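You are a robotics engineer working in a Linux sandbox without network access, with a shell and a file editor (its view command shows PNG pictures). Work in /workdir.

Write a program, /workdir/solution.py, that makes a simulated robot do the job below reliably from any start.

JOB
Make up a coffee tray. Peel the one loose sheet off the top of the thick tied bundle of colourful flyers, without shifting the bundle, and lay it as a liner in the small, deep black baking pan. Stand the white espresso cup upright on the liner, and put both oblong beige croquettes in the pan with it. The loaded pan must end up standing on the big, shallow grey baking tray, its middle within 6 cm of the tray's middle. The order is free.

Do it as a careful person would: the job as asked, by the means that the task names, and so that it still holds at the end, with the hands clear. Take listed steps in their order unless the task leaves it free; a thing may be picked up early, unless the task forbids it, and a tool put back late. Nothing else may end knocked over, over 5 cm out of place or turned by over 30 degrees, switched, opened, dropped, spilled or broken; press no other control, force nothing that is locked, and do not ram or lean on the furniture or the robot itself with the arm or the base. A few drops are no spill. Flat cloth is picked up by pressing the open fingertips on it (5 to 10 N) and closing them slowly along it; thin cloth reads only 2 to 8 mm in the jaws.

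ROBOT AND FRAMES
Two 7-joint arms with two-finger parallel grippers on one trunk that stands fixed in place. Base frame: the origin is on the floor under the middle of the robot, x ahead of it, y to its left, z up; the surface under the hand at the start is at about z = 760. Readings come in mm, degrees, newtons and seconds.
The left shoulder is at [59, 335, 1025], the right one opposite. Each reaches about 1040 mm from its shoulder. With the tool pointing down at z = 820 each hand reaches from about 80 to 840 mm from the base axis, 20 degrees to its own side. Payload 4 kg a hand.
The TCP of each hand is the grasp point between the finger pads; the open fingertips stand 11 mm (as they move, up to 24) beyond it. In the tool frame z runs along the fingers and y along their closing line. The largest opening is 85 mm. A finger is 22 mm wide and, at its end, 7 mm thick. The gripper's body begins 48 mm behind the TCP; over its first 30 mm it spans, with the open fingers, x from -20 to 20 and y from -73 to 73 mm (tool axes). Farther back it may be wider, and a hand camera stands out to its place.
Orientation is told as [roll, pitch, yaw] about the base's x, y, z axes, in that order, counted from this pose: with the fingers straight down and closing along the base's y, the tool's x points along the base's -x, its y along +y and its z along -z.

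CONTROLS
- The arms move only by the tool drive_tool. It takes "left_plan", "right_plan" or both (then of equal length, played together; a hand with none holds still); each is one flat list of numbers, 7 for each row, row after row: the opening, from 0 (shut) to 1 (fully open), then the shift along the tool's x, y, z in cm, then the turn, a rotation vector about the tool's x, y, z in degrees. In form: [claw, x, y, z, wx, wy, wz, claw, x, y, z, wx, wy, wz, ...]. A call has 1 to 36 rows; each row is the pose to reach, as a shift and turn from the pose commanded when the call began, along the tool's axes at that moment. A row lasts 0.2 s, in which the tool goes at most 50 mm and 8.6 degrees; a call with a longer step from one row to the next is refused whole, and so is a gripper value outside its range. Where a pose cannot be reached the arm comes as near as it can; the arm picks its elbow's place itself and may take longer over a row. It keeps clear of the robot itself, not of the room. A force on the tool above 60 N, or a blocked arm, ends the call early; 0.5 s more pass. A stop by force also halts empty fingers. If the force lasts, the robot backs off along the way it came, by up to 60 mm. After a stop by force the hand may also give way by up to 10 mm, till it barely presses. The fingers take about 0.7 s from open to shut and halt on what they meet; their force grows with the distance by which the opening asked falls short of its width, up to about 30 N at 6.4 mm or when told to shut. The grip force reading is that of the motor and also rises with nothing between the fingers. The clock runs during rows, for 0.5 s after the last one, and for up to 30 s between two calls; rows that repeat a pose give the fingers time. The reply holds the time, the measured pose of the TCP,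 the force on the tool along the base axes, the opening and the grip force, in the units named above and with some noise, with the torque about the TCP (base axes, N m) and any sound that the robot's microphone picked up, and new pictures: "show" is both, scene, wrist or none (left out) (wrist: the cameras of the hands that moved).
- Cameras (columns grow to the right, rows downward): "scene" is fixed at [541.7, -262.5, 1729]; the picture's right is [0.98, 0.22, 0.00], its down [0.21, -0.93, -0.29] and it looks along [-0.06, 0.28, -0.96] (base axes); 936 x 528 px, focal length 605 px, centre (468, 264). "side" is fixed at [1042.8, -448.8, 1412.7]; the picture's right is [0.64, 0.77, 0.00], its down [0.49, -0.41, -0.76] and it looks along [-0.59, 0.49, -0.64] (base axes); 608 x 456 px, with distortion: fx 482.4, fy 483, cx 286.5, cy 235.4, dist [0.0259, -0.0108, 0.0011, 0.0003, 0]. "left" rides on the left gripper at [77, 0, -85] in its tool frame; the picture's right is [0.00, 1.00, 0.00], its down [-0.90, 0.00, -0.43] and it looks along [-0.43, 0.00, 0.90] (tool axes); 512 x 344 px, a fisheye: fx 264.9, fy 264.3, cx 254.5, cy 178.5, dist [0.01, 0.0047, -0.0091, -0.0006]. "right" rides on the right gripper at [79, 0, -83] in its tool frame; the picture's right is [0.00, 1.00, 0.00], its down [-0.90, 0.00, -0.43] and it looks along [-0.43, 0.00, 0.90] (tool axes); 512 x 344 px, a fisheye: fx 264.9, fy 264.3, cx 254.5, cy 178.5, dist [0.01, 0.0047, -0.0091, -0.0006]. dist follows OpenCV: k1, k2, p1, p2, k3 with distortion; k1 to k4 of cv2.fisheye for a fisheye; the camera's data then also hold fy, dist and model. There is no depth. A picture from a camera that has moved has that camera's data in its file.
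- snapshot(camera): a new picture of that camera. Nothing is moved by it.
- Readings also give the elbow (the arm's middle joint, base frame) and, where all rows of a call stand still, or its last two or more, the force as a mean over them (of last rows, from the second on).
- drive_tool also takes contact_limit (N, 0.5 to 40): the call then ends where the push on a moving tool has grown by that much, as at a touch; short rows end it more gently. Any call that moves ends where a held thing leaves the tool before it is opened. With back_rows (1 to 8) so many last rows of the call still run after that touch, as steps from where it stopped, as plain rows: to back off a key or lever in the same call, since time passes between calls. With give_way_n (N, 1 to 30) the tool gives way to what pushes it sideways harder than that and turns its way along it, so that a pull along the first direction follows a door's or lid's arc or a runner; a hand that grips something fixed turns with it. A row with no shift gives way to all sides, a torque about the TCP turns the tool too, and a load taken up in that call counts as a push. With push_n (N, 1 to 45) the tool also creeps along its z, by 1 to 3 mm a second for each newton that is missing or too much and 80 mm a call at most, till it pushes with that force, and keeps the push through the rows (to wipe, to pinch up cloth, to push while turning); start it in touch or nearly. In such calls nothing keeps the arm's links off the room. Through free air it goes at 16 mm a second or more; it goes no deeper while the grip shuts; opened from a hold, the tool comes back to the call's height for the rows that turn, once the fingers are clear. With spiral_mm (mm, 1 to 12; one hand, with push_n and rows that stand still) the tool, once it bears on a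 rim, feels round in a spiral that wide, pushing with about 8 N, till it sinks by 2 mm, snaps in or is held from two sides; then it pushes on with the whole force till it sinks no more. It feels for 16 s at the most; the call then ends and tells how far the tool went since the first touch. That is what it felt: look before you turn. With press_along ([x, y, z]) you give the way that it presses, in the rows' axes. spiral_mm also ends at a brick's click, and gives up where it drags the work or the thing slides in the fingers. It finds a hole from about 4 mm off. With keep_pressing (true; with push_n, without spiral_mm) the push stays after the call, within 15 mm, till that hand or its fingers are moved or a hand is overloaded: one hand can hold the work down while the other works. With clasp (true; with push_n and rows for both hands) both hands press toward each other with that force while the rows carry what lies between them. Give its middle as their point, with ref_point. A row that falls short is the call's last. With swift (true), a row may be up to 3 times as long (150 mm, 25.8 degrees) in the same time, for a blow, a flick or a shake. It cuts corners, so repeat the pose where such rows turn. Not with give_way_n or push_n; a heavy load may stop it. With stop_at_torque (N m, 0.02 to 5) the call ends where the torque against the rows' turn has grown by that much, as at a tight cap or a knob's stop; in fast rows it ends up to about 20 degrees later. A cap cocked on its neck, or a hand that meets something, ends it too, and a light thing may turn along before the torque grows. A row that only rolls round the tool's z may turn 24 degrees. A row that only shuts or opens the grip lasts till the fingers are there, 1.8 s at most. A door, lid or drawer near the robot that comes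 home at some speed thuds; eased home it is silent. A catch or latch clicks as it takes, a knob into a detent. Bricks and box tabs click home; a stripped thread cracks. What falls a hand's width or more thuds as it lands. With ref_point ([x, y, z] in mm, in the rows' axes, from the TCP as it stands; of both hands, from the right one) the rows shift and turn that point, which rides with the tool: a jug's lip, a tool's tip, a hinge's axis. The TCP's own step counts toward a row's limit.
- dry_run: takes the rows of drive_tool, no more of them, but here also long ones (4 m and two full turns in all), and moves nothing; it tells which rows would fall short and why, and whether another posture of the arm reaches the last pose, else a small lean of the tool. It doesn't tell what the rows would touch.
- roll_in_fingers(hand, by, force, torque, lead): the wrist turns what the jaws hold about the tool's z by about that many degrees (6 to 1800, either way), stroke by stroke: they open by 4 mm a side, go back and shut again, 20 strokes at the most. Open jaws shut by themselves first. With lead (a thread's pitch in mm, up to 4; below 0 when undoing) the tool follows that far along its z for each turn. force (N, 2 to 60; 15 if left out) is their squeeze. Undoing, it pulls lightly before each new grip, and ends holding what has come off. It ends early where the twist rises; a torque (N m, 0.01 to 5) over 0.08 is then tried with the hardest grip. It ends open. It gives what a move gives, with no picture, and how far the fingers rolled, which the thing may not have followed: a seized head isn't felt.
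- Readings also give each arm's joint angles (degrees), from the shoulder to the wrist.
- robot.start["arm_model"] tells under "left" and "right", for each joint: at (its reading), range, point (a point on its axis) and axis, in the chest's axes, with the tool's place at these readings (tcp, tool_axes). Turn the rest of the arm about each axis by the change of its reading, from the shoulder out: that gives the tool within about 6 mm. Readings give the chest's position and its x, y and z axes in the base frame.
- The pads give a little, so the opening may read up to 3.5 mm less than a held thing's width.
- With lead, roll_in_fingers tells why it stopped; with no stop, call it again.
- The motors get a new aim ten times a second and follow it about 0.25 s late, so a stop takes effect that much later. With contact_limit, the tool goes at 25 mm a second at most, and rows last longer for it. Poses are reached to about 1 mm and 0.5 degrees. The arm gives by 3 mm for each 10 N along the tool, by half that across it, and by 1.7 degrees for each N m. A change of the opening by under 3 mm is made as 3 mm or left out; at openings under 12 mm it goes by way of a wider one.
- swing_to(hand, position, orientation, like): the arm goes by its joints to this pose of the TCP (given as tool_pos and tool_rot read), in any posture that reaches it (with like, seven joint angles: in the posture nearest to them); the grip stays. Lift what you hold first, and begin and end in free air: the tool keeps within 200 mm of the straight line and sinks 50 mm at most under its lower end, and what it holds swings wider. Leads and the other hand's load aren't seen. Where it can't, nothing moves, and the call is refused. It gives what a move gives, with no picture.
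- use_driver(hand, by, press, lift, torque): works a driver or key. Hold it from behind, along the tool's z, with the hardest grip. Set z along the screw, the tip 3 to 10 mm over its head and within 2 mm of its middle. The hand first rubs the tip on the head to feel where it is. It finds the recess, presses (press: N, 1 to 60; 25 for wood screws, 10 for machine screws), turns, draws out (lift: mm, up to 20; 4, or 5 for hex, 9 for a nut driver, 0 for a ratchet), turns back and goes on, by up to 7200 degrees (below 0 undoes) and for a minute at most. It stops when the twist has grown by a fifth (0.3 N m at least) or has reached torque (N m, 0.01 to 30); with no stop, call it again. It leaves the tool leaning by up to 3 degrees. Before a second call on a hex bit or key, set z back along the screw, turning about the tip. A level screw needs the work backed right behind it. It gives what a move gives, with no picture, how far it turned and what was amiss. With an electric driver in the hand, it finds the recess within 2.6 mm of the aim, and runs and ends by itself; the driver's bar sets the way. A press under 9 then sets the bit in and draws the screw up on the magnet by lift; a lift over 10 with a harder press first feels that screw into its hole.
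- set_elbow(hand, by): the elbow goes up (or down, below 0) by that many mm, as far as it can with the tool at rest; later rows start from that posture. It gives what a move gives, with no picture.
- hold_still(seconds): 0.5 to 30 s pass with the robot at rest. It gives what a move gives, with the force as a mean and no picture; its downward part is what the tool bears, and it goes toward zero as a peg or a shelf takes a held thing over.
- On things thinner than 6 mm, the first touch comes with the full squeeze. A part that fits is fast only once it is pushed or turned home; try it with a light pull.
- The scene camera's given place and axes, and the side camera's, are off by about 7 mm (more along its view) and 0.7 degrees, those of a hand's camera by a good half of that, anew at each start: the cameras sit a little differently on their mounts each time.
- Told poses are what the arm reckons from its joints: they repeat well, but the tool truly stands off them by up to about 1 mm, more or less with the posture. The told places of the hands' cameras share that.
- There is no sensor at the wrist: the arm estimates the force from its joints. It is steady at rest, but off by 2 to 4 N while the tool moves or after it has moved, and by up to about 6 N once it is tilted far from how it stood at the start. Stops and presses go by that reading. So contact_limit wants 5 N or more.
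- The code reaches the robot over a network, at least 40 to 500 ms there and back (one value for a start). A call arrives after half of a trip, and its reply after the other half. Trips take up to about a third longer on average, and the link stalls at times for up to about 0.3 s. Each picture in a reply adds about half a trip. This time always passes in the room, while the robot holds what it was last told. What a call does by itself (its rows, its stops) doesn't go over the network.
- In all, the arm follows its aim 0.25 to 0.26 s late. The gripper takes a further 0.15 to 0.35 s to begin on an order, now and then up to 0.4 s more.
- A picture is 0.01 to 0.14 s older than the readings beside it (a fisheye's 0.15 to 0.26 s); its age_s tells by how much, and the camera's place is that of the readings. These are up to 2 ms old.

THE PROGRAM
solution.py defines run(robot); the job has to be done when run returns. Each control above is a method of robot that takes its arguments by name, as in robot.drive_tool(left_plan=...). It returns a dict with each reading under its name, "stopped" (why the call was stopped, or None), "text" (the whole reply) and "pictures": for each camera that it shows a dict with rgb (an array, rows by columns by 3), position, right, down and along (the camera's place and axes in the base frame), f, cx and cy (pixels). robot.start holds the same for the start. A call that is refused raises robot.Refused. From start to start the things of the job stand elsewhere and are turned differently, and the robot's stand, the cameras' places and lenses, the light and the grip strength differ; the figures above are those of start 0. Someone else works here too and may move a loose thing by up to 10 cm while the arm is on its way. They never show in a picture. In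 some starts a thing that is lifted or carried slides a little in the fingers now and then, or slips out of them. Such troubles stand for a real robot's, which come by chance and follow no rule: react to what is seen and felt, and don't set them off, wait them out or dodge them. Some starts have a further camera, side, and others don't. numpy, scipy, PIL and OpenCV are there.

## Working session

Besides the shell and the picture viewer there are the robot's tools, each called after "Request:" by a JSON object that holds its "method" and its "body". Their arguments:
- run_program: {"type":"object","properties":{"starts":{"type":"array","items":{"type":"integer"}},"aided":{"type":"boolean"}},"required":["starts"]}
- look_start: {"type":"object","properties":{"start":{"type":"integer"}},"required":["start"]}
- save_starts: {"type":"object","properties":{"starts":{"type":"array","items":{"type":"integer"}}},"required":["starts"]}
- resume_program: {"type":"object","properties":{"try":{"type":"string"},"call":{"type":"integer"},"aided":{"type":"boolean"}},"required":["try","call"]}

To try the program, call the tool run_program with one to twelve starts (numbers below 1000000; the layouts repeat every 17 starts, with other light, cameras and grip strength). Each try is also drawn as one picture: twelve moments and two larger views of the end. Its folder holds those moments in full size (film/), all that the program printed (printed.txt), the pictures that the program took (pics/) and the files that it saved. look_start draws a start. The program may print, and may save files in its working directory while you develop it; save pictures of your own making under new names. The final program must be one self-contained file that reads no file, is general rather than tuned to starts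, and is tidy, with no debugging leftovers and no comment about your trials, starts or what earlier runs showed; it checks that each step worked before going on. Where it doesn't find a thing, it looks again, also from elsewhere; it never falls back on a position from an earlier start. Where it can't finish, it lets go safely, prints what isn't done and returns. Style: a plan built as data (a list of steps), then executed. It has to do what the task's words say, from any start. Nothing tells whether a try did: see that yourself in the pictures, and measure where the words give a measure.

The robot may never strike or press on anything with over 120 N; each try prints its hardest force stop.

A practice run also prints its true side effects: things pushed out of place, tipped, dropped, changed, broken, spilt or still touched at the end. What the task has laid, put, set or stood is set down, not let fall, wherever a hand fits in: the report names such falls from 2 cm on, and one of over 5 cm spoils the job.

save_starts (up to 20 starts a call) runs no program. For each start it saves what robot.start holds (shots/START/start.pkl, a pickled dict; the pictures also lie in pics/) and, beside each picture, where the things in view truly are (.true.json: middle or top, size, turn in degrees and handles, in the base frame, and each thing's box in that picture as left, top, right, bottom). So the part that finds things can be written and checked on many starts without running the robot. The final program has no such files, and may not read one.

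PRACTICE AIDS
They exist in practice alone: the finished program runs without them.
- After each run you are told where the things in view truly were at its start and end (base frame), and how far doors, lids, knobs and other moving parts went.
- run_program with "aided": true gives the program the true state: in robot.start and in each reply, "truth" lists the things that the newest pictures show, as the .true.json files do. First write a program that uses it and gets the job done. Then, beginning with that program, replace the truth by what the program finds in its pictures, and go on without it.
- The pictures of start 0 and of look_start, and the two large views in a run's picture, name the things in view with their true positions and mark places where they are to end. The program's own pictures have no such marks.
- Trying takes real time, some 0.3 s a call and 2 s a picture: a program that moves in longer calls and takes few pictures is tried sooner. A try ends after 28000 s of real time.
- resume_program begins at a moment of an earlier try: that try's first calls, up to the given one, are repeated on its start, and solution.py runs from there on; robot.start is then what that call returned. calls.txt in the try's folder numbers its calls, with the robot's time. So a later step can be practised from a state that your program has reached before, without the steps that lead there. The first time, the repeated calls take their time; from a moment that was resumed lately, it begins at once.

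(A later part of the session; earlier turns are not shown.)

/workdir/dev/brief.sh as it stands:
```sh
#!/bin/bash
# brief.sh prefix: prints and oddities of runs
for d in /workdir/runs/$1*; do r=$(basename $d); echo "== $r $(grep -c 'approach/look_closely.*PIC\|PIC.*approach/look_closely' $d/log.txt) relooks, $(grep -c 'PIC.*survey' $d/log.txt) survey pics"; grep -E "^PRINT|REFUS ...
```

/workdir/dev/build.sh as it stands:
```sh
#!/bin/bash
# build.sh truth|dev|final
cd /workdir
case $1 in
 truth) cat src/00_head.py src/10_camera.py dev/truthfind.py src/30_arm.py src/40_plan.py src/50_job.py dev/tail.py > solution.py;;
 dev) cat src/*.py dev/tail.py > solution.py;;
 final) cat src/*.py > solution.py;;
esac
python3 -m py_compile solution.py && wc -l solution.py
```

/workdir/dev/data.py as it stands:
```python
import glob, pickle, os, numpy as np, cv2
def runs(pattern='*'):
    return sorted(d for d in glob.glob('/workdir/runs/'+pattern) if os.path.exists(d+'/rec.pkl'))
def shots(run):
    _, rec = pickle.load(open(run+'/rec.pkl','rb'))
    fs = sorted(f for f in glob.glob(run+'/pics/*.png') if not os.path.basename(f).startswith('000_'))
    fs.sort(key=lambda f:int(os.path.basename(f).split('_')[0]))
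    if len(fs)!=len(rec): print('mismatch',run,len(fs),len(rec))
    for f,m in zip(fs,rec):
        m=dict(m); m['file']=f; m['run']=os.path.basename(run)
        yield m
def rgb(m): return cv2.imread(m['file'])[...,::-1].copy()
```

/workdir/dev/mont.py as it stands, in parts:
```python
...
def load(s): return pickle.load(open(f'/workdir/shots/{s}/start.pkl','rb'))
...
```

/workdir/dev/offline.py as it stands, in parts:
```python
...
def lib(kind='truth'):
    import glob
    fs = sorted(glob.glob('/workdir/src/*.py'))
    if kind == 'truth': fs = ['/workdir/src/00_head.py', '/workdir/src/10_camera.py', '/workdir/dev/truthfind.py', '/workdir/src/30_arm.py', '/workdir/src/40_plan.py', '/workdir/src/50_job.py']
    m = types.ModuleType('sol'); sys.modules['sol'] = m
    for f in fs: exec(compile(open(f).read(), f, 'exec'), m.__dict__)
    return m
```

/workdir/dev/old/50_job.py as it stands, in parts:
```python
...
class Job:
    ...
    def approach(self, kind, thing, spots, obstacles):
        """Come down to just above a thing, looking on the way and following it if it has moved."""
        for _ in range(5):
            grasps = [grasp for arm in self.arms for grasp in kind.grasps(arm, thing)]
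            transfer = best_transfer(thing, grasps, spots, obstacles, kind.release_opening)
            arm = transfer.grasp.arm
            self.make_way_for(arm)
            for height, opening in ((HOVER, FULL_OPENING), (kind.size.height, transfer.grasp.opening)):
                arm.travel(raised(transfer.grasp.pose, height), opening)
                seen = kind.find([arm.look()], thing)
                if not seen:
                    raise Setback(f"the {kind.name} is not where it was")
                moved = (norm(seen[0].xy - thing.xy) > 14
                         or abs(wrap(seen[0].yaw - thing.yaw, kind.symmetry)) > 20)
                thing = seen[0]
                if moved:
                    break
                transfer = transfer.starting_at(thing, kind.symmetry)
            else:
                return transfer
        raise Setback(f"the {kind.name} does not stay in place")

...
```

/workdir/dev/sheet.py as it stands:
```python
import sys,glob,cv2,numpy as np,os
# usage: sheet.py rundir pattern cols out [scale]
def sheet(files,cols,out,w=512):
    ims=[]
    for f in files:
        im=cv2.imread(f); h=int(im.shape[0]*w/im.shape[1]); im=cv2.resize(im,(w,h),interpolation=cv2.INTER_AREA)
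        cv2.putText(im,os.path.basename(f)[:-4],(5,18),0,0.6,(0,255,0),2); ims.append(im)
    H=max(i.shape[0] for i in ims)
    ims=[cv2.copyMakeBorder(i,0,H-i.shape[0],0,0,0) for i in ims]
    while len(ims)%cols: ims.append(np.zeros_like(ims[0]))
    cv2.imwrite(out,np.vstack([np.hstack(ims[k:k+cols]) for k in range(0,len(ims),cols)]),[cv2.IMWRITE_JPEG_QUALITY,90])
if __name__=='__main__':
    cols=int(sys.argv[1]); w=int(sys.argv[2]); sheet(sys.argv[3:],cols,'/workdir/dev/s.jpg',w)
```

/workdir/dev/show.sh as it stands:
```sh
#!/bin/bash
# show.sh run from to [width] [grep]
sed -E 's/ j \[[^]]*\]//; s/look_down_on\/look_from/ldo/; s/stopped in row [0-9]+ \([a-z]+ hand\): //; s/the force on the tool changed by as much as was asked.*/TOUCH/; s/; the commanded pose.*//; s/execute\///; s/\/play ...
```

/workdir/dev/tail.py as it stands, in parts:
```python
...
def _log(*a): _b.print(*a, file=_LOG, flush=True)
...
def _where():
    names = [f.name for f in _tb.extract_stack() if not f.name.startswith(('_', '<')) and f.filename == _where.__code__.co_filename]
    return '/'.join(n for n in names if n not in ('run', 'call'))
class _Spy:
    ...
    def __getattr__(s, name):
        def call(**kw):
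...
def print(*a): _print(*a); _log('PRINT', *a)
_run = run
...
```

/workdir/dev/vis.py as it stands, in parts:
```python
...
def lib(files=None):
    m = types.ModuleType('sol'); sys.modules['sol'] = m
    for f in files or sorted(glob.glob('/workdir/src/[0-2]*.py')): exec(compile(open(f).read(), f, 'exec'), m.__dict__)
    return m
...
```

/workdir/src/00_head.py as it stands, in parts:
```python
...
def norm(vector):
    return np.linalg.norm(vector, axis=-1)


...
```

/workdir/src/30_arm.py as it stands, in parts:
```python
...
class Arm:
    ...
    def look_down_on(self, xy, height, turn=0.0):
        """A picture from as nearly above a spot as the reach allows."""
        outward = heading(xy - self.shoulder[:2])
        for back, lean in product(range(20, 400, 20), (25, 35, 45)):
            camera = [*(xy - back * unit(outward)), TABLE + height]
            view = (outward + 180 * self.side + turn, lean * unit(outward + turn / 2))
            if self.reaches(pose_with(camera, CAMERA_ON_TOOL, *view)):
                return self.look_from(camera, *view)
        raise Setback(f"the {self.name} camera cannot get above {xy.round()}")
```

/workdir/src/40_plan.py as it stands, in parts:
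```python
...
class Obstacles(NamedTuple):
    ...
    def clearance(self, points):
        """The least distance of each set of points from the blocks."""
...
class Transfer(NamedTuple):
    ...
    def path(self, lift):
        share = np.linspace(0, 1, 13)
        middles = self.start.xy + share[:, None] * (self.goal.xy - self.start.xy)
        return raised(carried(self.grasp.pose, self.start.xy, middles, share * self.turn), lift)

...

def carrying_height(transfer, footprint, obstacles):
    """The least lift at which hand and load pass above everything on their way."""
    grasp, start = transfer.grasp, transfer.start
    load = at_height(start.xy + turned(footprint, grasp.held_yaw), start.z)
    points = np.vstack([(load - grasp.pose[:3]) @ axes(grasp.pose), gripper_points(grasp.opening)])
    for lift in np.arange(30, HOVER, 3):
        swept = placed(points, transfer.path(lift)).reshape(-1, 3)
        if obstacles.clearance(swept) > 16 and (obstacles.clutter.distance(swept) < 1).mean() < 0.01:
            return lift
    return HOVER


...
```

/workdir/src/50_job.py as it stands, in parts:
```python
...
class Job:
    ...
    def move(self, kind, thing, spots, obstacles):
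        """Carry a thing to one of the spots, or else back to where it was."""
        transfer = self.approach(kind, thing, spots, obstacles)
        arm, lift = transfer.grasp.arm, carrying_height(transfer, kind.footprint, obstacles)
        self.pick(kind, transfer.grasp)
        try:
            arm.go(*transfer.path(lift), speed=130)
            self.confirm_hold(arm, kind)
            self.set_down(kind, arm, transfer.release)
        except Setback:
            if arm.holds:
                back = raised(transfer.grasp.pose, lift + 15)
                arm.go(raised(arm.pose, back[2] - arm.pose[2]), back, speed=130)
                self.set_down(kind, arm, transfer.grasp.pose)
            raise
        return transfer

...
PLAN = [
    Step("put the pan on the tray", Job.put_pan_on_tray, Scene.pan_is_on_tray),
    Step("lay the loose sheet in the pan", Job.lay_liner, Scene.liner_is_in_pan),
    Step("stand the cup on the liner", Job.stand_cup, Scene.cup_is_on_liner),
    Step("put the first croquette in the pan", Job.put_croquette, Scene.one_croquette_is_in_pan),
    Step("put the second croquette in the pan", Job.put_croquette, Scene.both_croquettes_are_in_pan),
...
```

```bash
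cd /workdir; export OMP_NUM_THREADS=1 OPENBLAS_NUM_THREADS=1; dev/brief.sh 027 | grep -v " 0 relooks, 6 survey"; cat > dev/lookmap.py <<'E'
import sys; sys.path.insert(0,'/workdir/dev')
from vis import *
M=lib(sorted(glob.glob('/workdir/src/*.py')))
st=pickle.load(open('/workdir/shots/0/start.pkl','rb'))
arm=M.Arm(types.SimpleNamespace(start=st),'left',dict(st))
arm.look_from=lambda cam,yaw,lean:(np.array(cam),yaw,lean)
for x in range(950,249,-50):
    row=[]
    for y in range(500,-301,-100):
        c=''
        for turn in(-35,35):
            try:
                cam,yaw,lean=arm.look_down_on(np.array([x,y],float),300,turn); c+=f"{M.norm(cam[:2]-[x,y]):3.0f}/{M.norm(lean):<2.0f}"
            except M.Setback: c+='   X  '
        row.append(c)
    print(x,'|'.join(row))
E
python3 dev/lookmap.py
```

```text
== 027_start47 0 relooks, 12 survey pics
PRINT put the pan on the tray: the left camera cannot get above [410. 241.]
== 027_start61 2 relooks, 12 survey pics
PRINT put the pan on the tray: left arm: stopped in row 5 (left hand): the held thing left the tool; the commanded pose is now the measured one
== 027_start62 2 relooks, 6 survey pics
950  20/45 20/45| 20/45 20/45| 20/45 20/45| 20/45 20/45| 40/45 40/45| 60/45 60/45|100/45100/45|160/45160/45|200/45200/45
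900  20/35 20/35| 20/25 20/25| 20/25 20/25| 20/25 20/25| 20/35 20/35| 20/45 20/45| 60/45 60/45|100/45100/45|160/45160/45
850  20/25 20/25| 20/25 20/25| 20/25 20/25| 20/25 20/25| 20/25 20/25| 20/35 20/35| 20/45 20/45| 60/45 60/45|120/45120/45
800  20/25 20/25| 20/25 20/25| 20/25 20/25| 20/25 20/25| 20/25 20/25| 20/25 20/25| 20/35 20/35| 20/45 20/45| 80/45 80/45
750  20/25 20/25| 20/25 20/25| 20/25 20/25| 20/25 20/25| 20/25 20/25| 20/25 20/25| 20/25 20/25| 20/35 20/35| 60/45 60/45
700  20/25 20/25| 20/25 20/25| 20/25 20/25| 20/25 20/25| 20/25 20/25| 20/25 20/25| 20/25 20/25| 20/25 20/25| 20/45 20/45
650  20/25 20/25| 20/25 20/25| 20/25 20/25| 20/25 20/25| 20/25 20/25| 20/25 20/25| 20/25 20/25| 20/25 20/25| 20/35 20/35
600  20/25 20/25| 20/25 20/25| 20/25 20/25| 20/25 20/25| 20/25 20/25| 20/25 20/25| 20/25 20/25| 20/25 20/25| 20/25 20/25
550  20/25 20/25| 20/25 20/25| 20/25 20/25| 20/25 20/25| 20/25 20/25| 20/25 20/25| 20/25 20/25| 20/25 20/25| 20/25 20/25
500  20/25 20/25| 20/25 20/25| 20/25 20/25| 20/25 20/25| 20/25 20/25| 20/25 20/25| 20/25 20/25| 20/25 20/25| 20/25 20/25
450  20/25 20/25| 20/25 20/25| 20/25 20/25| 20/25 20/25| 20/25 20/25| 20/25 20/25| 20/25 20/25| 20/25 20/25| 20/25 20/25
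400  20/25 20/25|   X     X  |   X     X  |   X     X  | 20/25 20/25| 20/25 20/25| 20/25 20/25| 20/25 20/25| 20/25 20/25
350    X     X  |   X     X  |   X     X  |   X     X  | 20/25 20/25| 20/25 20/25| 20/25 20/25| 20/25 20/25| 20/25 20/25
300    X     X  |   X     X  |   X     X  |   X     X  |   X     X  | 20/25 20/25| 20/25 20/25| 20/25 20/25| 20/25 20/25
250    X     X  |   X     X  |   X     X  |   X     X  |   X     X  | 20/25 20/25| 20/25 20/25| 20/25 20/25| 20/25 20/25
```

```bash
cd /workdir; export OMP_NUM_THREADS=1 OPENBLAS_NUM_THREADS=1; cat > dev/sub.py <<'E'
def sub(p,*pairs):
    s=open('/workdir/src/'+p).read()
    for a,b in pairs:
        assert s.count(a)==1,(p,a,s.count(a)); s=s.replace(a,b)
    open('/workdir/src/'+p,'w').write(s)
E
python3 - <<'E'
import sys; sys.path.insert(0,'dev')
from sub import sub
sub('30_arm.py',('''        for back, lean in product(range(20, 400, 20), (25, 35, 45)):
''','''        from_beyond = [(-20, 17), (-60, 9), (-100, 0)]
        for back, lean in [*product(range(20, 400, 20), (25, 35, 45)), *from_beyond]:
'''))
E
python3 dev/lookmap.py | tail -5; dev/show.sh 027_start61 28 75 260 | grep -v "travel\|PIC.*survey/look_from/look$" | head -30
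```

```text
450  20/25 20/25| 20/25 20/25| 20/25 20/25| 20/25 20/25| 20/25 20/25| 20/25 20/25| 20/25 20/25| 20/25 20/25| 20/25 20/25
400  20/25 20/25| 20/17 20/17| 20/17 20/17| 20/17 20/17| 20/25 20/25| 20/25 20/25| 20/25 20/25| 20/25 20/25| 20/25 20/25
350  20/17 20/17| 20/17 20/17| 20/17 20/17| 20/17 20/17| 20/25 20/25| 20/25 20/25| 20/25 20/25| 20/25 20/25| 20/25 20/25
300  20/17 20/17| 60/9  60/9 | 60/9  60/9 | 60/9  60/9 | 20/17 20/17| 20/25 20/25| 20/25 20/25| 20/25 20/25| 20/25 20/25
250  60/9  60/9 | 60/9  60/9 |100/0 100/0 | 60/9  60/9 | 20/17 20/17| 20/25 20/25| 20/25 20/25| 20/25 20/25| 20/25 20/25
29 PIC left PAN/move/approach/look
    follow pan [473,296 y4 s0.98] -> [473,297 y4 s0.98]
30 86.7 L PAN/move/pick/feel_to [571, 303, 798] [0, 0, 94] F [-0.8, 0.1, -0.2] w 31.7 0.2  
31 88.5 L PAN/move/pick/grip [571, 303, 798] [0, 0, 94] F [-1.3, 0.7, 0.3] w 2.9 31.2  
32 90.3 L PAN/move/go [585, 302, 836] [0, 0, 107] F [0.6, -0.3, -0.1] w 0.0 28.5 the held thing left the tool
PRINT put the pan on the tray: left arm: the held thing left the tool
33 92.0 L let_go/grip [585, 303, 836] [0, 0, 107] F [0.7, -0.7, 0.1] w 14.1 0.2  
34 93.9 L let_go/rise [584, 302, 936] [0, 0, 107] F [0.0, 0.8, -1.5] w 14.1 0.1  
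37 PIC left survey/look_from/look ('baking pan', [472.0, 296.0, 780.0], 94.0, 0)
    find tray [737,-1 y0 s0.76]
    follow pan [472,296 y3 s0.81] -> [472,296 y4 s0.82]
    find bundle [476,-270 y-1 s0.67]
    find cup [457,-83 y351 s0.89]
    find croquette [665,-343 y70 s0.78] [707,-202 y64 s0.73]
    find sheet [451,-271 y96 s0.47] [417,-275 y96 s0.33]
58 PIC left PAN/move/approach/look
    follow pan [472,296 y4 s0.82] -> [474,296 y4 s0.98]
61 PIC left PAN/move/approach/look
    follow pan [474,296 y4 s0.98] -> [474,296 y4 s0.98]
62 160.1 L PAN/move/pick/feel_to [572, 303, 798] [0, 0, 94] F [-1.0, 1.1, -0.3] w 31.7 0.1  
63 162.0 L PAN/move/pick/grip [572, 303, 798] [0, 0, 94] F [0.0, 0.7, 0.0] w 2.9 31.4  
64 169.6 L PAN/move/go [619, 0, 837] [0, 0, -90] F [0.2, 1.3, -2.2] w 3.2 32.1  
65 172.5 L PAN/move/set_down/touch_down/feel_to [620, -1, 814] [0, 0, -90] F [1.3, -0.8, -1.0] w 2.9 31.2 TOUCH
66 173.9 L PAN/move/set_down/touch_down/go [620, 0, 817] [0, 0, -90] F [0.1, 1.7, -2.2] w 3.2 31.3  
67 175.8 L PAN/move/set_down/touch_down/feel_to [620, -1, 814] [0, 0, -90] F [-0.1, 1.3, -2.1] w 2.9 31.1 TOUCH
68 177.5 L PAN/move/set_down/grip [620, -1, 814] [0, 0, -90] F [0.3, 0.4, -0.3] w 22.1 0.0  
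69 179.5 L PAN/move/set_down/go [620, -1, 907] [0, 0, -90] F [1.1, -0.8, -0.9] w 22.1 0.0  
73 PIC left PAN/inspect/close/look ('baking pan', [718.0, 0.0, 784.0], -90.0, 0)
```

```bash
cd /workdir; cat > dev/sag.py <<'E'
import re,glob,sys,collections,numpy as np
R=collections.defaultdict(list)
for f in sorted(sum((glob.glob(f'/workdir/runs/{p}*/log.txt') for p in sys.argv[1:]),[])):
    for l in open(f):
        m=re.match(r'(\d+) [\d.]+ [LR] execute/(\w+)/move/(pick|set_down)/grip/play \[(-?\d+), (-?\d+), (\d+)\].* w ([\d.]+) ([\d.]+)',l)
        if not m: continue
        if m[3]=='pick': z=int(m[6]); w=m[7]; F=m[8]
        else: R[m[2]].append((round(int(m[6])-z-(3.6 if 'pan' in m[2] else 7.2)),f.split('/')[3],w,F))
for k,v in R.items():
    v.sort(); print(k,len(v),np.percentile([a[0] for a in v],[0,10,50,90,100]),v[-5:]); print('  grip',np.percentile([float(a[3]) for a in v],[0,10,50,90,100]),np.percentile([float(a[2]) for a in v],[0,10,50,90,100]))
E
python3 dev/sag.py 019 024 025 026 027
```

```text
put_pan_on_tray 42 [-4.  0.  0.  4. 12.] [(4, '026_start55', '2.9', '32.7'), (5, '019_start23', '3.1', '26.0'), (6, '027_start55', '2.9', '32.5'), (7, '019_start39', '2.7', '30.8'), (12, '027_start61', '2.9', '31.4')]
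  grip [15.6  16.87 25.55 37.65 40.6 ] [2.7 2.7 2.9 3.1 3.2]
stand_cup 39 [ 0.  1.  1.  2. 29.] [(2, '026_start52', '52.1', '38.4'), (2, '026_start54', '53.2', '23.3'), (2, '027_start55', '52.8', '36.3'), (2, '027_start63', '51.8', '37.7'), (29, '025_start43', '52.0', '21.3')]
  grip [19.7  21.62 30.1  42.26 45.  ] [51.8  51.8  52.1  53.12 53.2 ]
put_croquette 80 [-1.  0.  1.  1.  3.] [(1, '027_start66', '23.7', '15.1'), (1, '027_start68', '23.2', '12.3'), (1, '027_start68', '23.5', '15.6'), (2, '025_start41', '24.4', '9.7'), (3, '019_start39', '23.9', '16.6')]
  grip [ 5.7   7.88 11.35 15.11 16.6 ] [23.   23.19 23.7  24.1  24.5 ]
```

```bash
cd /workdir; sed -n '84,92p' runs/025_start43/calls.txt | cut -c1-150; cat > solution.py <<'E'
def run(robot):
    for c in ('left','scene'):
        r=robot.snapshot(camera=c)
    print([ (t['name'],t['centre'],t.get('yaw'),t.get('tilt'),t.get('size')) for t in r['truth'] if t['name'] in('espresso cup','baking pan')], r['left_tool_pos'] if 'left_tool_pos' in r else '')
E
```

```text
84 197.0 s drive_tool
85 199.2 s drive_tool
86 203.2 s drive_tool
87 206.6 s drive_tool
88 207.9 s drive_tool
89 209.4 s drive_tool
90 210.9 s drive_tool
91 212.8 s drive_tool
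92 214.2 s drive_tool
```

Request:
{"method": "resume_program", "body": {"try": "025_start43", "call": 86, "aided": true}}

```text
start 43: the program ran to its end; ended at 204 s after 2 calls; force stops 0; side effects: espresso cup is still touched; picture: runs/028_start43/film.png
truly, at the start (base frame, mm): coupon flyer middle [450.0, -220.0, 816.0], its own corners [[406.0, -325.0, 816.0], [515.0, -314.0, 816.0], [494.0, -115.0, 816.0], [385.0, -126.0, 816.0]], 100% lying open; baking pan middle [460.0, 240.0, 780.0], turned 0.0 degrees; espresso cup middle [460.0, 70.0, 785.0], turned 88.0 degrees; croquette middle [703.0, -307.0, 771.0], turned -52.0 degrees; croquette middle [764.0, -148.0, 773.0], turned -116.0 degrees; baking tray middle [707.0, 106.0, 770.0], turned 87.0 degrees; tied bundle of flyers middle [470.0, -220.0, 788.0], turned 0.0 degrees; table rag middle [433.0, 523.0, 764.0], its own corners [[370.0, 586.0, 761.0], [369.0, 579.0, 762.0], [373.0, 579.0, 764.0], [381.0, 584.0, 765.0]], 29% lying open; kitchen scale middle [680.0, -440.0, 769.0], turned 90.0 degrees; kitchen scale tare button middle [766.0, -385.0, 779.0], slid to -0.0 (shut 0.0, open 2.0); oil dish middle [830.0, -350.0, 778.0], turned -90.0 degrees; tortilla press lever middle [696.0, 540.0, 806.0], turned to -0.0 degrees (shut 0.0, open 105.0)
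truly, at the end (base frame, mm): coupon flyer middle [732.0, 111.0, 771.0], its own corners [[641.0, 170.0, 791.0], [635.0, 60.0, 791.0], [829.0, 51.0, 768.0], [834.0, 161.0, 768.0]], 100% lying open; baking pan middle [735.0, 111.0, 784.0], turned 87.0 degrees; espresso cup middle [724.0, 107.0, 827.0], turned 147.0 degrees; croquette middle [703.0, -307.0, 771.0], turned -52.0 degrees; croquette middle [764.0, -148.0, 773.0], turned -116.0 degrees; baking tray middle [708.0, 106.0, 770.0], turned 87.0 degrees; sifting bowl middle [970.0, 200.0, 790.0], turned -90.0 degrees; drinking glass middle [1000.0, 30.0, 805.0], turned -90.0 degrees; flour canister middle [800.0, 400.0, 815.0], turned 90.0 degrees; masa ball middle [980.0, 358.0, 788.0], turned -90.0 degrees; tied bundle of flyers middle [470.0, -220.0, 788.0], turned 0.0 degrees; orange half middle [1010.0, -135.0, 789.0], turned -90.0 degrees; masa ball middle [952.0, 405.0, 788.0], turned -90.0 degrees; side plate middle [980.0, 390.0, 766.0], turned -90.0 degrees; kitchen scale middle [680.0, -440.0, 769.0], turned 90.0 degrees; cutting board middle [1010.0, -180.0, 766.0], turned -90.0 degrees
truly, parts that move: kitchen scale tare button slides from 0 (shut) to 2 (open) mm: -0 at the start, -0 to -0 on the way, -0 at the end; tortilla press lever turns from 0 (shut) to 105 (open) degrees: -0 at the start, -0 to -0 on the way, -0 at the end; citrus press lever turns from 0 (shut) to 105 (open) degrees: -0 at the start, -0 to -0 on the way, -0 at the end
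[('baking pan', [735.0, 111.0, 784.0], 87.0, 0, [170.0, 200.0, 40.0]), ('espresso cup', [724.0, 107.0, 827.0], 147.0, 18, [91.0, 53.0, 50.0])]
```

```bash
cd /workdir; dev/build.sh dev; ls runs/028_start43/pics; python3 dev/sheet.py 2 640 $(ls runs/028_start43/pics/*_left.png | tail -1) $(ls runs/028_start43/pics/*_scene.png | tail -1); python3 - <<'E'
import json,glob
t=json.load(open('/workdir/shots/0/pics/000_scene.true.json'))
t=t if isinstance(t,list) else t['things']
print([x for x in t if 'cup' in x['name']])
E
```

```text
1425 solution.py
112_left.json
112_left.png
113_scene.json
113_scene.png
[{'name': 'espresso cup', 'centre': [484.0, -81.0, 785.0], 'size': [91.0, 53.0, 50.0], 'yaw': -168.0, 'tilt': 0, 'foot_top_z': [760.0, 810.0], 'handles': [[446.0, -89.0, 788.0]], 'box': [429, 302, 484, 340]}]
```

View /workdir/dev/s.jpg

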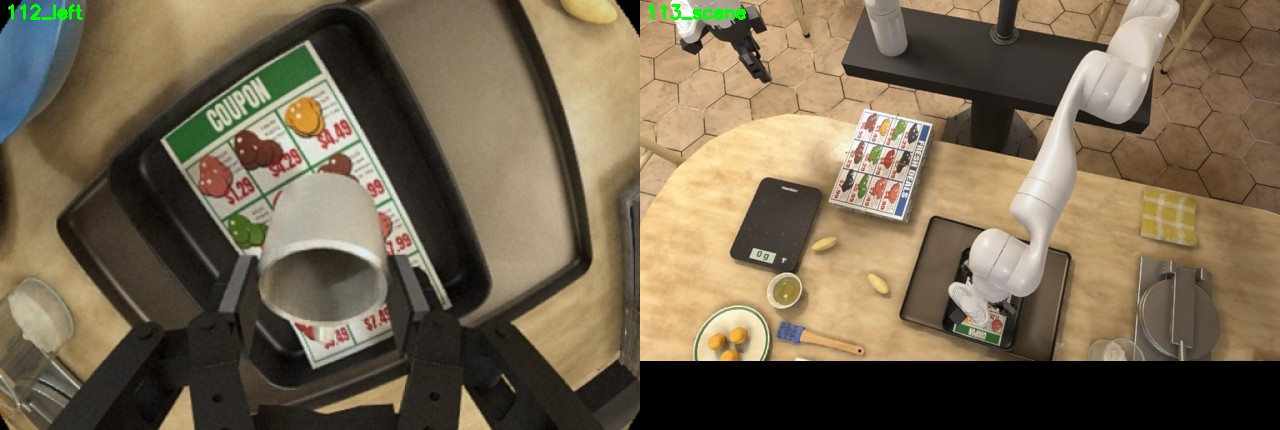

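```bash
cd /workdir; python3 - <<'E'
import sys; sys.path.insert(0,'dev')
from sub import sub
sub('40_plan.py',
("def carrying_height(transfer, footprint, obstacles):","def carrying_height(transfer, footprint, obstacles, room):"),
("The least lift at which hand and load pass above everything on their way.","The least lift at which hand and load pass above everything on their way with this much room."),
("obstacles.clearance(swept) > 16","obstacles.clearance(swept) > room"))
sub('50_job.py',
('''        arm, lift = transfer.grasp.arm, carrying_height(transfer, kind.footprint, obstacles)
''','''        arm = transfer.grasp.arm
        # The load has to clear its way even when it hangs at the very fingertips.
        lift = carrying_height(transfer, kind.footprint, obstacles, room=8 + kind.size.height / 2)
'''))
E
cat > dev/inject.py <<'E'

# DEV: fault injection, opens the fingers during a carry
_DROPS = dict(DROPSPEC)
_rng = np.random.default_rng()
class _Faulty(_Spy):
    def drive_tool(s, **kw):
        w = _where(); call = _Spy.__getattr__(s, 'drive_tool')
        step = next((k for k in _DROPS if w.replace('/drive_tool', '').endswith(k)), None)
        key = 'left_plan' if 'left_plan' in kw else 'right_plan'
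        plan = np.array(kw[key]).reshape(-1, 7); h = key[:-5]
        if step and _DROPS[step] > 0 and len(plan) > 8 and s.last[h + '_gripper_force'] > 1.2:
            _DROPS[step] -= 1
            k = int(_rng.integers(3, len(plan) - 2)); shut = plan[0, 0]
            plan = plan[:k + 3].copy(); plan[k:, 0] = (s.last[h + '_grip_width'] + 9) / 85
            _log('INJECT', step, k, len(kw[key]) // 7)
            call(**{**kw, key: plan.ravel().tolist()})
            rep = dict(call(**{key: [shut, 0, 0, 0, 0, 0, 0] * 2, 'show': 'none'})); rep['stopped'] = 'injected drop'
            return rep
        return call(**kw)
_Spy0 = _Spy
def run(robot):
    try:
        _run(_Faulty(robot))
    except Exception:
        _log(_tb.format_exc()); print(_tb.format_exc()[-600:])
PLAN[:] = [step._replace(tries=9) for step in PLAN]
E
cat > dev/inject.sh <<'E'
#!/bin/bash
cd /workdir; cat src/*.py dev/tail.py > solution.py; sed "s|DROPSPEC|$1|" dev/inject.py >> solution.py; python3 -m py_compile solution.py && wc -l solution.py
E
chmod +x dev/inject.sh; dev/inject.sh "{'stand_cup/move/go/play': 5}"
```

```text
1453 solution.py
```

Request:
{"method": "run_program", "body": {"starts": [69,70,71,72,73,74], "aided": true}}

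```text
start 69: the program ran to its end; ended at 333 s after 161 calls; force stops 0; side effects: espresso cup tipped; espresso cup was dropped, not set down; espresso cup was let fall 6 cm into its place; picture: runs/029_start69/film.png
truly, at the start (base frame, mm): coupon flyer middle [450.0, -220.0, 816.0], its own corners [[406.0, -325.0, 816.0], [515.0, -314.0, 816.0], [494.0, -115.0, 816.0], [385.0, -126.0, 816.0]], 100% lying open; baking pan middle [444.0, 181.0, 780.0], turned -175.0 degrees; espresso cup middle [460.0, -29.0, 785.0], turned 171.0 degrees; croquette middle [662.0, -226.0, 771.0], turned 119.0 degrees; croquette middle [743.0, -150.0, 773.0], turned 5.0 degrees; baking tray middle [737.0, 49.0, 770.0], turned 0.0 degrees; tied bundle of flyers middle [470.0, -220.0, 788.0], turned 0.0 degrees; table rag middle [433.0, 523.0, 764.0], its own corners [[370.0, 586.0, 761.0], [369.0, 579.0, 762.0], [373.0, 579.0, 764.0], [381.0, 584.0, 765.0]], 29% lying open; kitchen scale middle [680.0, -440.0, 769.0], turned 90.0 degrees; kitchen scale tare button middle [766.0, -385.0, 779.0], slid to -0.0 (shut 0.0, open 2.0); tortilla press lever middle [696.0, 540.0, 806.0], turned to -0.0 degrees (shut 0.0, open 105.0); flour canister middle [800.0, 400.0, 815.0], turned 90.0 degrees; tortilla press middle [678.0, 540.0, 795.0], turned 90.0 degrees; oil dish middle [830.0, -350.0, 778.0], turned -90.0 degrees
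truly, at the end (base frame, mm): coupon flyer middle [714.0, 48.0, 771.0], its own corners [[620.0, 103.0, 791.0], [620.0, -7.0, 791.0], [813.0, -7.0, 768.0], [813.0, 103.0, 768.0]], 100% lying open; baking pan middle [717.0, 48.0, 784.0], turned 90.0 degrees; espresso cup middle [693.0, 82.0, 787.0], turned 95.0 degrees; croquette middle [662.0, -226.0, 771.0], turned 119.0 degrees; croquette middle [743.0, -150.0, 773.0], turned 5.0 degrees; baking tray middle [737.0, 49.0, 770.0], turned 0.0 degrees; table rag middle [433.0, 523.0, 764.0], its own corners [[370.0, 586.0, 761.0], [369.0, 579.0, 762.0], [373.0, 579.0, 764.0], [381.0, 584.0, 765.0]], 29% lying open; tied bundle of flyers middle [470.0, -220.0, 788.0], turned 0.0 degrees; tortilla press lever middle [696.0, 540.0, 806.0], turned to -0.0 degrees (shut 0.0, open 105.0); tortilla press middle [678.0, 540.0, 795.0], turned 90.0 degrees; kitchen scale middle [680.0, -440.0, 769.0], turned 90.0 degrees
truly, parts that move: kitchen scale tare button slides from 0 (shut) to 2 (open) mm: -0 at the start, -0 to -0 on the way, -0 at the end; tortilla press lever turns from 0 (shut) to 105 (open) degrees: -0 at the start, -0 to -0 on the way, -0 at the end; citrus press lever turns from 0 (shut) to 105 (open) degrees: -0 at the start, -0 to -0 on the way, -0 at the end
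put the pan on the tray: left arm: stopped in row 8 (left hand): the held thing left the tool; the commanded pose is now the measured one
stand the cup on the liner: left arm: injected drop
cannot go on: the cup is not to be seen
not done: stand the cup on the liner
not done: put the first croquette in the pan
not done: put the second croquette in the pan

start 70: the program ran to its end; ended at 529 s after 270 calls; force stops 0; side effects: espresso cup was dropped, not set down; espresso cup was let fall 5 cm into its place; picture: runs/029_start70/film.png
truly, at the start (base frame, mm): coupon flyer middle [500.0, -220.0, 816.0], its own corners [[456.0, -325.0, 816.0], [565.0, -314.0, 816.0], [544.0, -115.0, 816.0], [435.0, -126.0, 816.0]], 100% lying open; baking pan middle [486.0, 315.0, 780.0], turned -162.0 degrees; espresso cup middle [540.0, 96.0, 785.0], turned 68.0 degrees; croquette middle [716.0, -293.0, 771.0], turned -144.0 degrees; croquette middle [810.0, -117.0, 773.0], turned 18.0 degrees; baking tray middle [787.0, 50.0, 770.0], turned 0.0 degrees; tied bundle of flyers middle [520.0, -220.0, 788.0], turned 0.0 degrees; table rag middle [483.0, 523.0, 764.0], its own corners [[420.0, 586.0, 761.0], [419.0, 579.0, 762.0], [423.0, 580.0, 764.0], [431.0, 584.0, 765.0]], 29% lying open; kitchen scale middle [730.0, -440.0, 769.0], turned 90.0 degrees; kitchen scale tare button middle [816.0, -385.0, 779.0], slid to -0.0 (shut 0.0, open 2.0); tortilla press lever middle [746.0, 540.0, 806.0], turned to -0.0 degrees (shut 0.0, open 105.0); tortilla press middle [728.0, 540.0, 795.0], turned 90.0 degrees
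truly, at the end (base frame, mm): coupon flyer middle [765.0, 46.0, 771.0], its own corners [[671.0, 101.0, 789.0], [671.0, -9.0, 790.0], [864.0, -9.0, 768.0], [864.0, 101.0, 768.0]], 100% lying open; baking pan middle [768.0, 47.0, 784.0], turned 90.0 degrees; espresso cup middle [795.0, 60.0, 793.0], turned 134.0 degrees; croquette middle [717.0, 75.0, 779.0], turned -167.0 degrees; croquette middle [725.0, 12.0, 780.0], turned -16.0 degrees; baking tray middle [787.0, 50.0, 770.0], turned 0.0 degrees; table rag middle [483.0, 523.0, 764.0], its own corners [[420.0, 586.0, 761.0], [419.0, 579.0, 762.0], [423.0, 580.0, 764.0], [431.0, 584.0, 765.0]], 29% lying open; tied bundle of flyers middle [520.0, -220.0, 788.0], turned 0.0 degrees; tortilla press lever middle [746.0, 540.0, 806.0], turned to -0.0 degrees (shut 0.0, open 105.0); tortilla press middle [728.0, 540.0, 795.0], turned 90.0 degrees; kitchen scale middle [730.0, -440.0, 769.0], turned 90.0 degrees
truly, parts that move: kitchen scale tare button slides from 0 (shut) to 2 (open) mm: -0 at the start, -0 to -0 on the way, -0 at the end; tortilla press lever turns from 0 (shut) to 105 (open) degrees: -0 at the start, -0 to -0 on the way, -0 at the end; citrus press lever turns from 0 (shut) to 105 (open) degrees: -0 at the start, -0 to -0 on the way, -0 at the end
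stand the cup on the liner: left arm: injected drop
stand the cup on the liner: left arm: injected drop
stand the cup on the liner: left arm: injected drop
stand the cup on the liner: left arm: injected drop

start 71: the program ran to its end; ended at 434 s after 209 calls; force stops 0; side effects: espresso cup tipped; espresso cup was dropped, not set down; espresso cup was let fall 5 cm into its place; picture: runs/029_start71/film.png
truly, at the start (base frame, mm): coupon flyer middle [450.0, -270.0, 816.0], its own corners [[406.0, -375.0, 816.0], [515.0, -364.0, 816.0], [494.0, -165.0, 816.0], [385.0, -176.0, 816.0]], 100% lying open; baking pan middle [474.0, 270.0, 780.0], turned 100.0 degrees; espresso cup middle [461.0, 77.0, 785.0], turned -112.0 degrees; croquette middle [660.0, -350.0, 771.0], turned -2.0 degrees; croquette middle [713.0, -213.0, 773.0], turned 134.0 degrees; baking tray middle [737.0, -1.0, 770.0], turned 0.0 degrees; tied bundle of flyers middle [470.0, -270.0, 788.0], turned 0.0 degrees; table rag middle [433.0, 473.0, 764.0], its own corners [[370.0, 536.0, 761.0], [369.0, 529.0, 762.0], [373.0, 529.0, 764.0], [381.0, 534.0, 765.0]], 29% lying open; flour canister middle [800.0, 350.0, 815.0], turned 90.0 degrees; tortilla press lever middle [696.0, 490.0, 806.0], turned to -0.0 degrees (shut 0.0, open 105.0); tortilla press middle [678.0, 490.0, 795.0], turned 90.0 degrees; kitchen scale middle [680.0, -490.0, 769.0], turned 90.0 degrees; kitchen scale tare button middle [766.0, -435.0, 779.0], slid to -0.0 (shut 0.0, open 2.0)
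truly, at the end (base frame, mm): coupon flyer middle [714.0, 0.0, 772.0], its own corners [[813.0, -55.0, 768.0], [813.0, 55.0, 768.0], [619.0, 54.0, 795.0], [619.0, -56.0, 793.0]], 100% lying open; baking pan middle [716.0, 0.0, 784.0], turned 90.0 degrees; espresso cup middle [734.0, -24.0, 787.0], turned 166.0 degrees; croquette middle [660.0, -350.0, 771.0], turned -2.0 degrees; croquette middle [713.0, -213.0, 773.0], turned 134.0 degrees; baking tray middle [737.0, -1.0, 770.0], turned 0.0 degrees; table rag middle [433.0, 473.0, 764.0], its own corners [[370.0, 536.0, 761.0], [369.0, 529.0, 762.0], [373.0, 529.0, 764.0], [381.0, 534.0, 765.0]], 29% lying open; tied bundle of flyers middle [470.0, -270.0, 788.0], turned 0.0 degrees; tortilla press lever middle [696.0, 490.0, 806.0], turned to -0.0 degrees (shut 0.0, open 105.0); tortilla press middle [678.0, 490.0, 795.0], turned 90.0 degrees; kitchen scale middle [680.0, -490.0, 769.0], turned 90.0 degrees
truly, parts that move: tortilla press lever turns from 0 (shut) to 105 (open) degrees: -0 at the start, -0 to -0 on the way, -0 at the end; kitchen scale tare button slides from 0 (shut) to 2 (open) mm: -0 at the start, -0 to -0 on the way, -0 at the end; citrus press lever turns from 0 (shut) to 105 (open) degrees: -0 at the start, -0 to -0 on the way, -0 at the end
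stand the cup on the liner: left arm: injected drop
stand the cup on the liner: right arm: injected drop
stand the cup on the liner: left arm: stopped in row 6 (left hand): the held thing left the tool; the commanded pose is now the measured one
cannot go on: the cup is not to be seen
not done: stand the cup on the liner
not done: put the first croquette in the pan
not done: put the second croquette in the pan

start 72: the program ran to its end; ended at 299 s after 142 calls; force stops 0; side effects: espresso cup tipped; espresso cup was dropped, not set down; espresso cup was let fall 8 cm into its place; picture: runs/029_start72/film.png
truly, at the start (base frame, mm): coupon flyer middle [500.0, -270.0, 816.0], its own corners [[456.0, -375.0, 816.0], [565.0, -364.0, 816.0], [544.0, -165.0, 816.0], [435.0, -176.0, 816.0]], 100% lying open; baking pan middle [494.0, 258.0, 780.0], turned 9.0 degrees; espresso cup middle [499.0, -45.0, 785.0], turned 63.0 degrees; croquette middle [571.0, -437.0, 771.0], turned -157.0 degrees; croquette middle [743.0, -188.0, 773.0], turned 152.0 degrees; baking tray middle [787.0, -1.0, 770.0], turned 0.0 degrees; tied bundle of flyers middle [520.0, -270.0, 788.0], turned 0.0 degrees; table rag middle [483.0, 473.0, 764.0], its own corners [[420.0, 536.0, 761.0], [419.0, 529.0, 762.0], [423.0, 529.0, 764.0], [431.0, 534.0, 765.0]], 29% lying open; tortilla press lever middle [746.0, 490.0, 806.0], turned to -0.0 degrees (shut 0.0, open 105.0); tortilla press middle [728.0, 490.0, 795.0], turned 90.0 degrees; flour canister middle [850.0, 350.0, 815.0], turned 90.0 degrees
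truly, at the end (base frame, mm): coupon flyer middle [768.0, -1.0, 772.0], its own corners [[673.0, 53.0, 792.0], [674.0, -57.0, 791.0], [868.0, -54.0, 768.0], [867.0, 56.0, 768.0]], 100% lying open; baking pan middle [771.0, -1.0, 784.0], turned -89.0 degrees; espresso cup middle [643.0, -48.0, 783.0], turned 94.0 degrees; croquette middle [571.0, -437.0, 771.0], turned -157.0 degrees; croquette middle [743.0, -188.0, 773.0], turned 152.0 degrees; baking tray middle [787.0, -1.0, 770.0], turned 0.0 degrees; table rag middle [483.0, 473.0, 764.0], its own corners [[420.0, 536.0, 761.0], [419.0, 529.0, 762.0], [423.0, 529.0, 764.0], [431.0, 534.0, 765.0]], 29% lying open; tied bundle of flyers middle [520.0, -270.0, 788.0], turned 0.0 degrees; tortilla press middle [728.0, 490.0, 795.0], turned 90.0 degrees; tortilla press lever middle [746.0, 490.0, 806.0], turned to -0.0 degrees (shut 0.0, open 105.0); kitchen scale middle [730.0, -490.0, 769.0], turned 90.0 degrees
truly, parts that move: tortilla press lever turns from 0 (shut) to 105 (open) degrees: -0 at the start, -0 to -0 on the way, -0 at the end; kitchen scale tare button slides from 0 (shut) to 2 (open) mm: -0 at the start, -0 to -0 on the way, -0 at the end; citrus press lever turns from 0 (shut) to 105 (open) degrees: -0 at the start, -0 to -0 on the way, -0 at the end
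stand the cup on the liner: right arm: injected drop
cannot go on: the cup is not to be seen
not done: stand the cup on the liner
not done: put the first croquette in the pan
not done: put the second croquette in the pan

start 73: the program ran to its end; ended at 477 s after 219 calls; force stops 0; side effects: espresso cup was dropped, not set down; espresso cup was let fall 6 cm into its place; picture: runs/029_start73/film.png
truly, at the start (base frame, mm): coupon flyer middle [500.0, -220.0, 816.0], its own corners [[456.0, -325.0, 816.0], [565.0, -314.0, 816.0], [544.0, -115.0, 816.0], [435.0, -126.0, 816.0]], 100% lying open; baking pan middle [498.0, 321.0, 780.0], turned -11.0 degrees; espresso cup middle [481.0, -26.0, 785.0], turned 161.0 degrees; croquette middle [806.0, -134.0, 771.0], turned -46.0 degrees; croquette middle [893.0, -261.0, 773.0], turned -141.0 degrees; baking tray middle [787.0, 49.0, 770.0], turned 0.0 degrees; tied bundle of flyers middle [520.0, -220.0, 788.0], turned 0.0 degrees; kitchen scale middle [730.0, -440.0, 769.0], turned 90.0 degrees; table rag middle [483.0, 523.0, 764.0], its own corners [[420.0, 586.0, 761.0], [419.0, 579.0, 762.0], [423.0, 579.0, 764.0], [431.0, 584.0, 765.0]], 29% lying open; kitchen scale tare button middle [816.0, -385.0, 779.0], slid to -0.0 (shut 0.0, open 2.0)
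truly, at the end (base frame, mm): coupon flyer middle [762.0, 49.0, 772.0], its own corners [[669.0, 104.0, 794.0], [668.0, -6.0, 792.0], [862.0, -5.0, 768.0], [861.0, 105.0, 768.0]], 100% lying open; baking pan middle [765.0, 49.0, 784.0], turned -90.0 degrees; espresso cup middle [792.0, 46.0, 793.0], turned 175.0 degrees; croquette middle [734.0, 19.0, 779.0], turned -33.0 degrees; croquette middle [733.0, 79.0, 781.0], turned -149.0 degrees; baking tray middle [787.0, 49.0, 770.0], turned 0.0 degrees; table rag middle [483.0, 523.0, 764.0], its own corners [[420.0, 586.0, 761.0], [419.0, 579.0, 762.0], [423.0, 579.0, 764.0], [431.0, 584.0, 765.0]], 29% lying open; tied bundle of flyers middle [520.0, -220.0, 788.0], turned 0.0 degrees; tortilla press middle [728.0, 540.0, 795.0], turned 90.0 degrees; tortilla press lever middle [746.0, 540.0, 806.0], turned to -0.0 degrees (shut 0.0, open 105.0); kitchen scale middle [730.0, -440.0, 769.0], turned 90.0 degrees
truly, parts that move: kitchen scale tare button slides from 0 (shut) to 2 (open) mm: -0 at the start, -0 to -0 on the way, -0 at the end; tortilla press lever turns from 0 (shut) to 105 (open) degrees: -0 at the start, -0 to -0 on the way, -0 at the end; citrus press lever turns from 0 (shut) to 105 (open) degrees: -0 at the start, -0 to -0 on the way, -0 at the end
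stand the cup on the liner: right arm: injected drop
stand the cup on the liner: left arm: stopped in row 6 (left hand): the held thing left the tool; the commanded pose is now the measured one

start 74: the program ran to its end; ended at 305 s after 143 calls; force stops 0; side effects: espresso cup tipped; espresso cup was dropped, not set down; espresso cup was let fall 8 cm into its place; picture: runs/029_start74/film.png
truly, at the start (base frame, mm): coupon flyer middle [500.0, -220.0, 816.0], its own corners [[456.0, -325.0, 816.0], [565.0, -314.0, 816.0], [544.0, -115.0, 816.0], [435.0, -126.0, 816.0]], 100% lying open; baking pan middle [533.0, 311.0, 780.0], turned 0.0 degrees; espresso cup middle [520.0, 120.0, 785.0], turned 138.0 degrees; croquette middle [699.0, -148.0, 771.0], turned 86.0 degrees; croquette middle [790.0, -135.0, 773.0], turned -174.0 degrees; baking tray middle [787.0, 49.0, 770.0], turned 0.0 degrees; tied bundle of flyers middle [520.0, -220.0, 788.0], turned 0.0 degrees; table rag middle [483.0, 523.0, 764.0], its own corners [[420.0, 586.0, 761.0], [419.0, 579.0, 762.0], [423.0, 579.0, 764.0], [431.0, 584.0, 765.0]], 29% lying open; kitchen scale middle [730.0, -440.0, 769.0], turned 90.0 degrees; kitchen scale tare button middle [816.0, -385.0, 779.0], slid to -0.0 (shut 0.0, open 2.0); tortilla press lever middle [746.0, 540.0, 806.0], turned to -0.0 degrees (shut 0.0, open 105.0); tortilla press middle [728.0, 540.0, 795.0], turned 90.0 degrees
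truly, at the end (base frame, mm): coupon flyer middle [764.0, 46.0, 771.0], its own corners [[670.0, 100.0, 791.0], [670.0, -10.0, 789.0], [864.0, -9.0, 768.0], [863.0, 101.0, 768.0]], 100% lying open; baking pan middle [767.0, 48.0, 784.0], turned -90.0 degrees; espresso cup middle [553.0, 66.0, 779.0], turned 176.0 degrees; croquette middle [699.0, -148.0, 771.0], turned 86.0 degrees; croquette middle [790.0, -135.0, 773.0], turned -174.0 degrees; baking tray middle [787.0, 49.0, 770.0], turned 0.0 degrees; table rag middle [483.0, 523.0, 764.0], its own corners [[420.0, 586.0, 761.0], [419.0, 579.0, 762.0], [423.0, 579.0, 764.0], [431.0, 584.0, 765.0]], 29% lying open; tied bundle of flyers middle [520.0, -220.0, 788.0], turned 0.0 degrees; tortilla press middle [728.0, 540.0, 795.0], turned 90.0 degrees; tortilla press lever middle [746.0, 540.0, 806.0], turned to -0.0 degrees (shut 0.0, open 105.0); kitchen scale middle [730.0, -440.0, 769.0], turned 90.0 degrees
truly, parts that move: kitchen scale tare button slides from 0 (shut) to 2 (open) mm: -0 at the start, -0 to -0 on the way, -0 at the end; tortilla press lever turns from 0 (shut) to 105 (open) degrees: -0 at the start, -0 to -0 on the way, -0 at the end; citrus press lever turns from 0 (shut) to 105 (open) degrees: -0 at the start, -0 to -0 on the way, -0 at the end
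stand the cup on the liner: left arm: injected drop
cannot go on: the cup is not to be seen
not done: stand the cup on the liner
not done: put the first croquette in the pan
not done: put the second croquette in the pan
```

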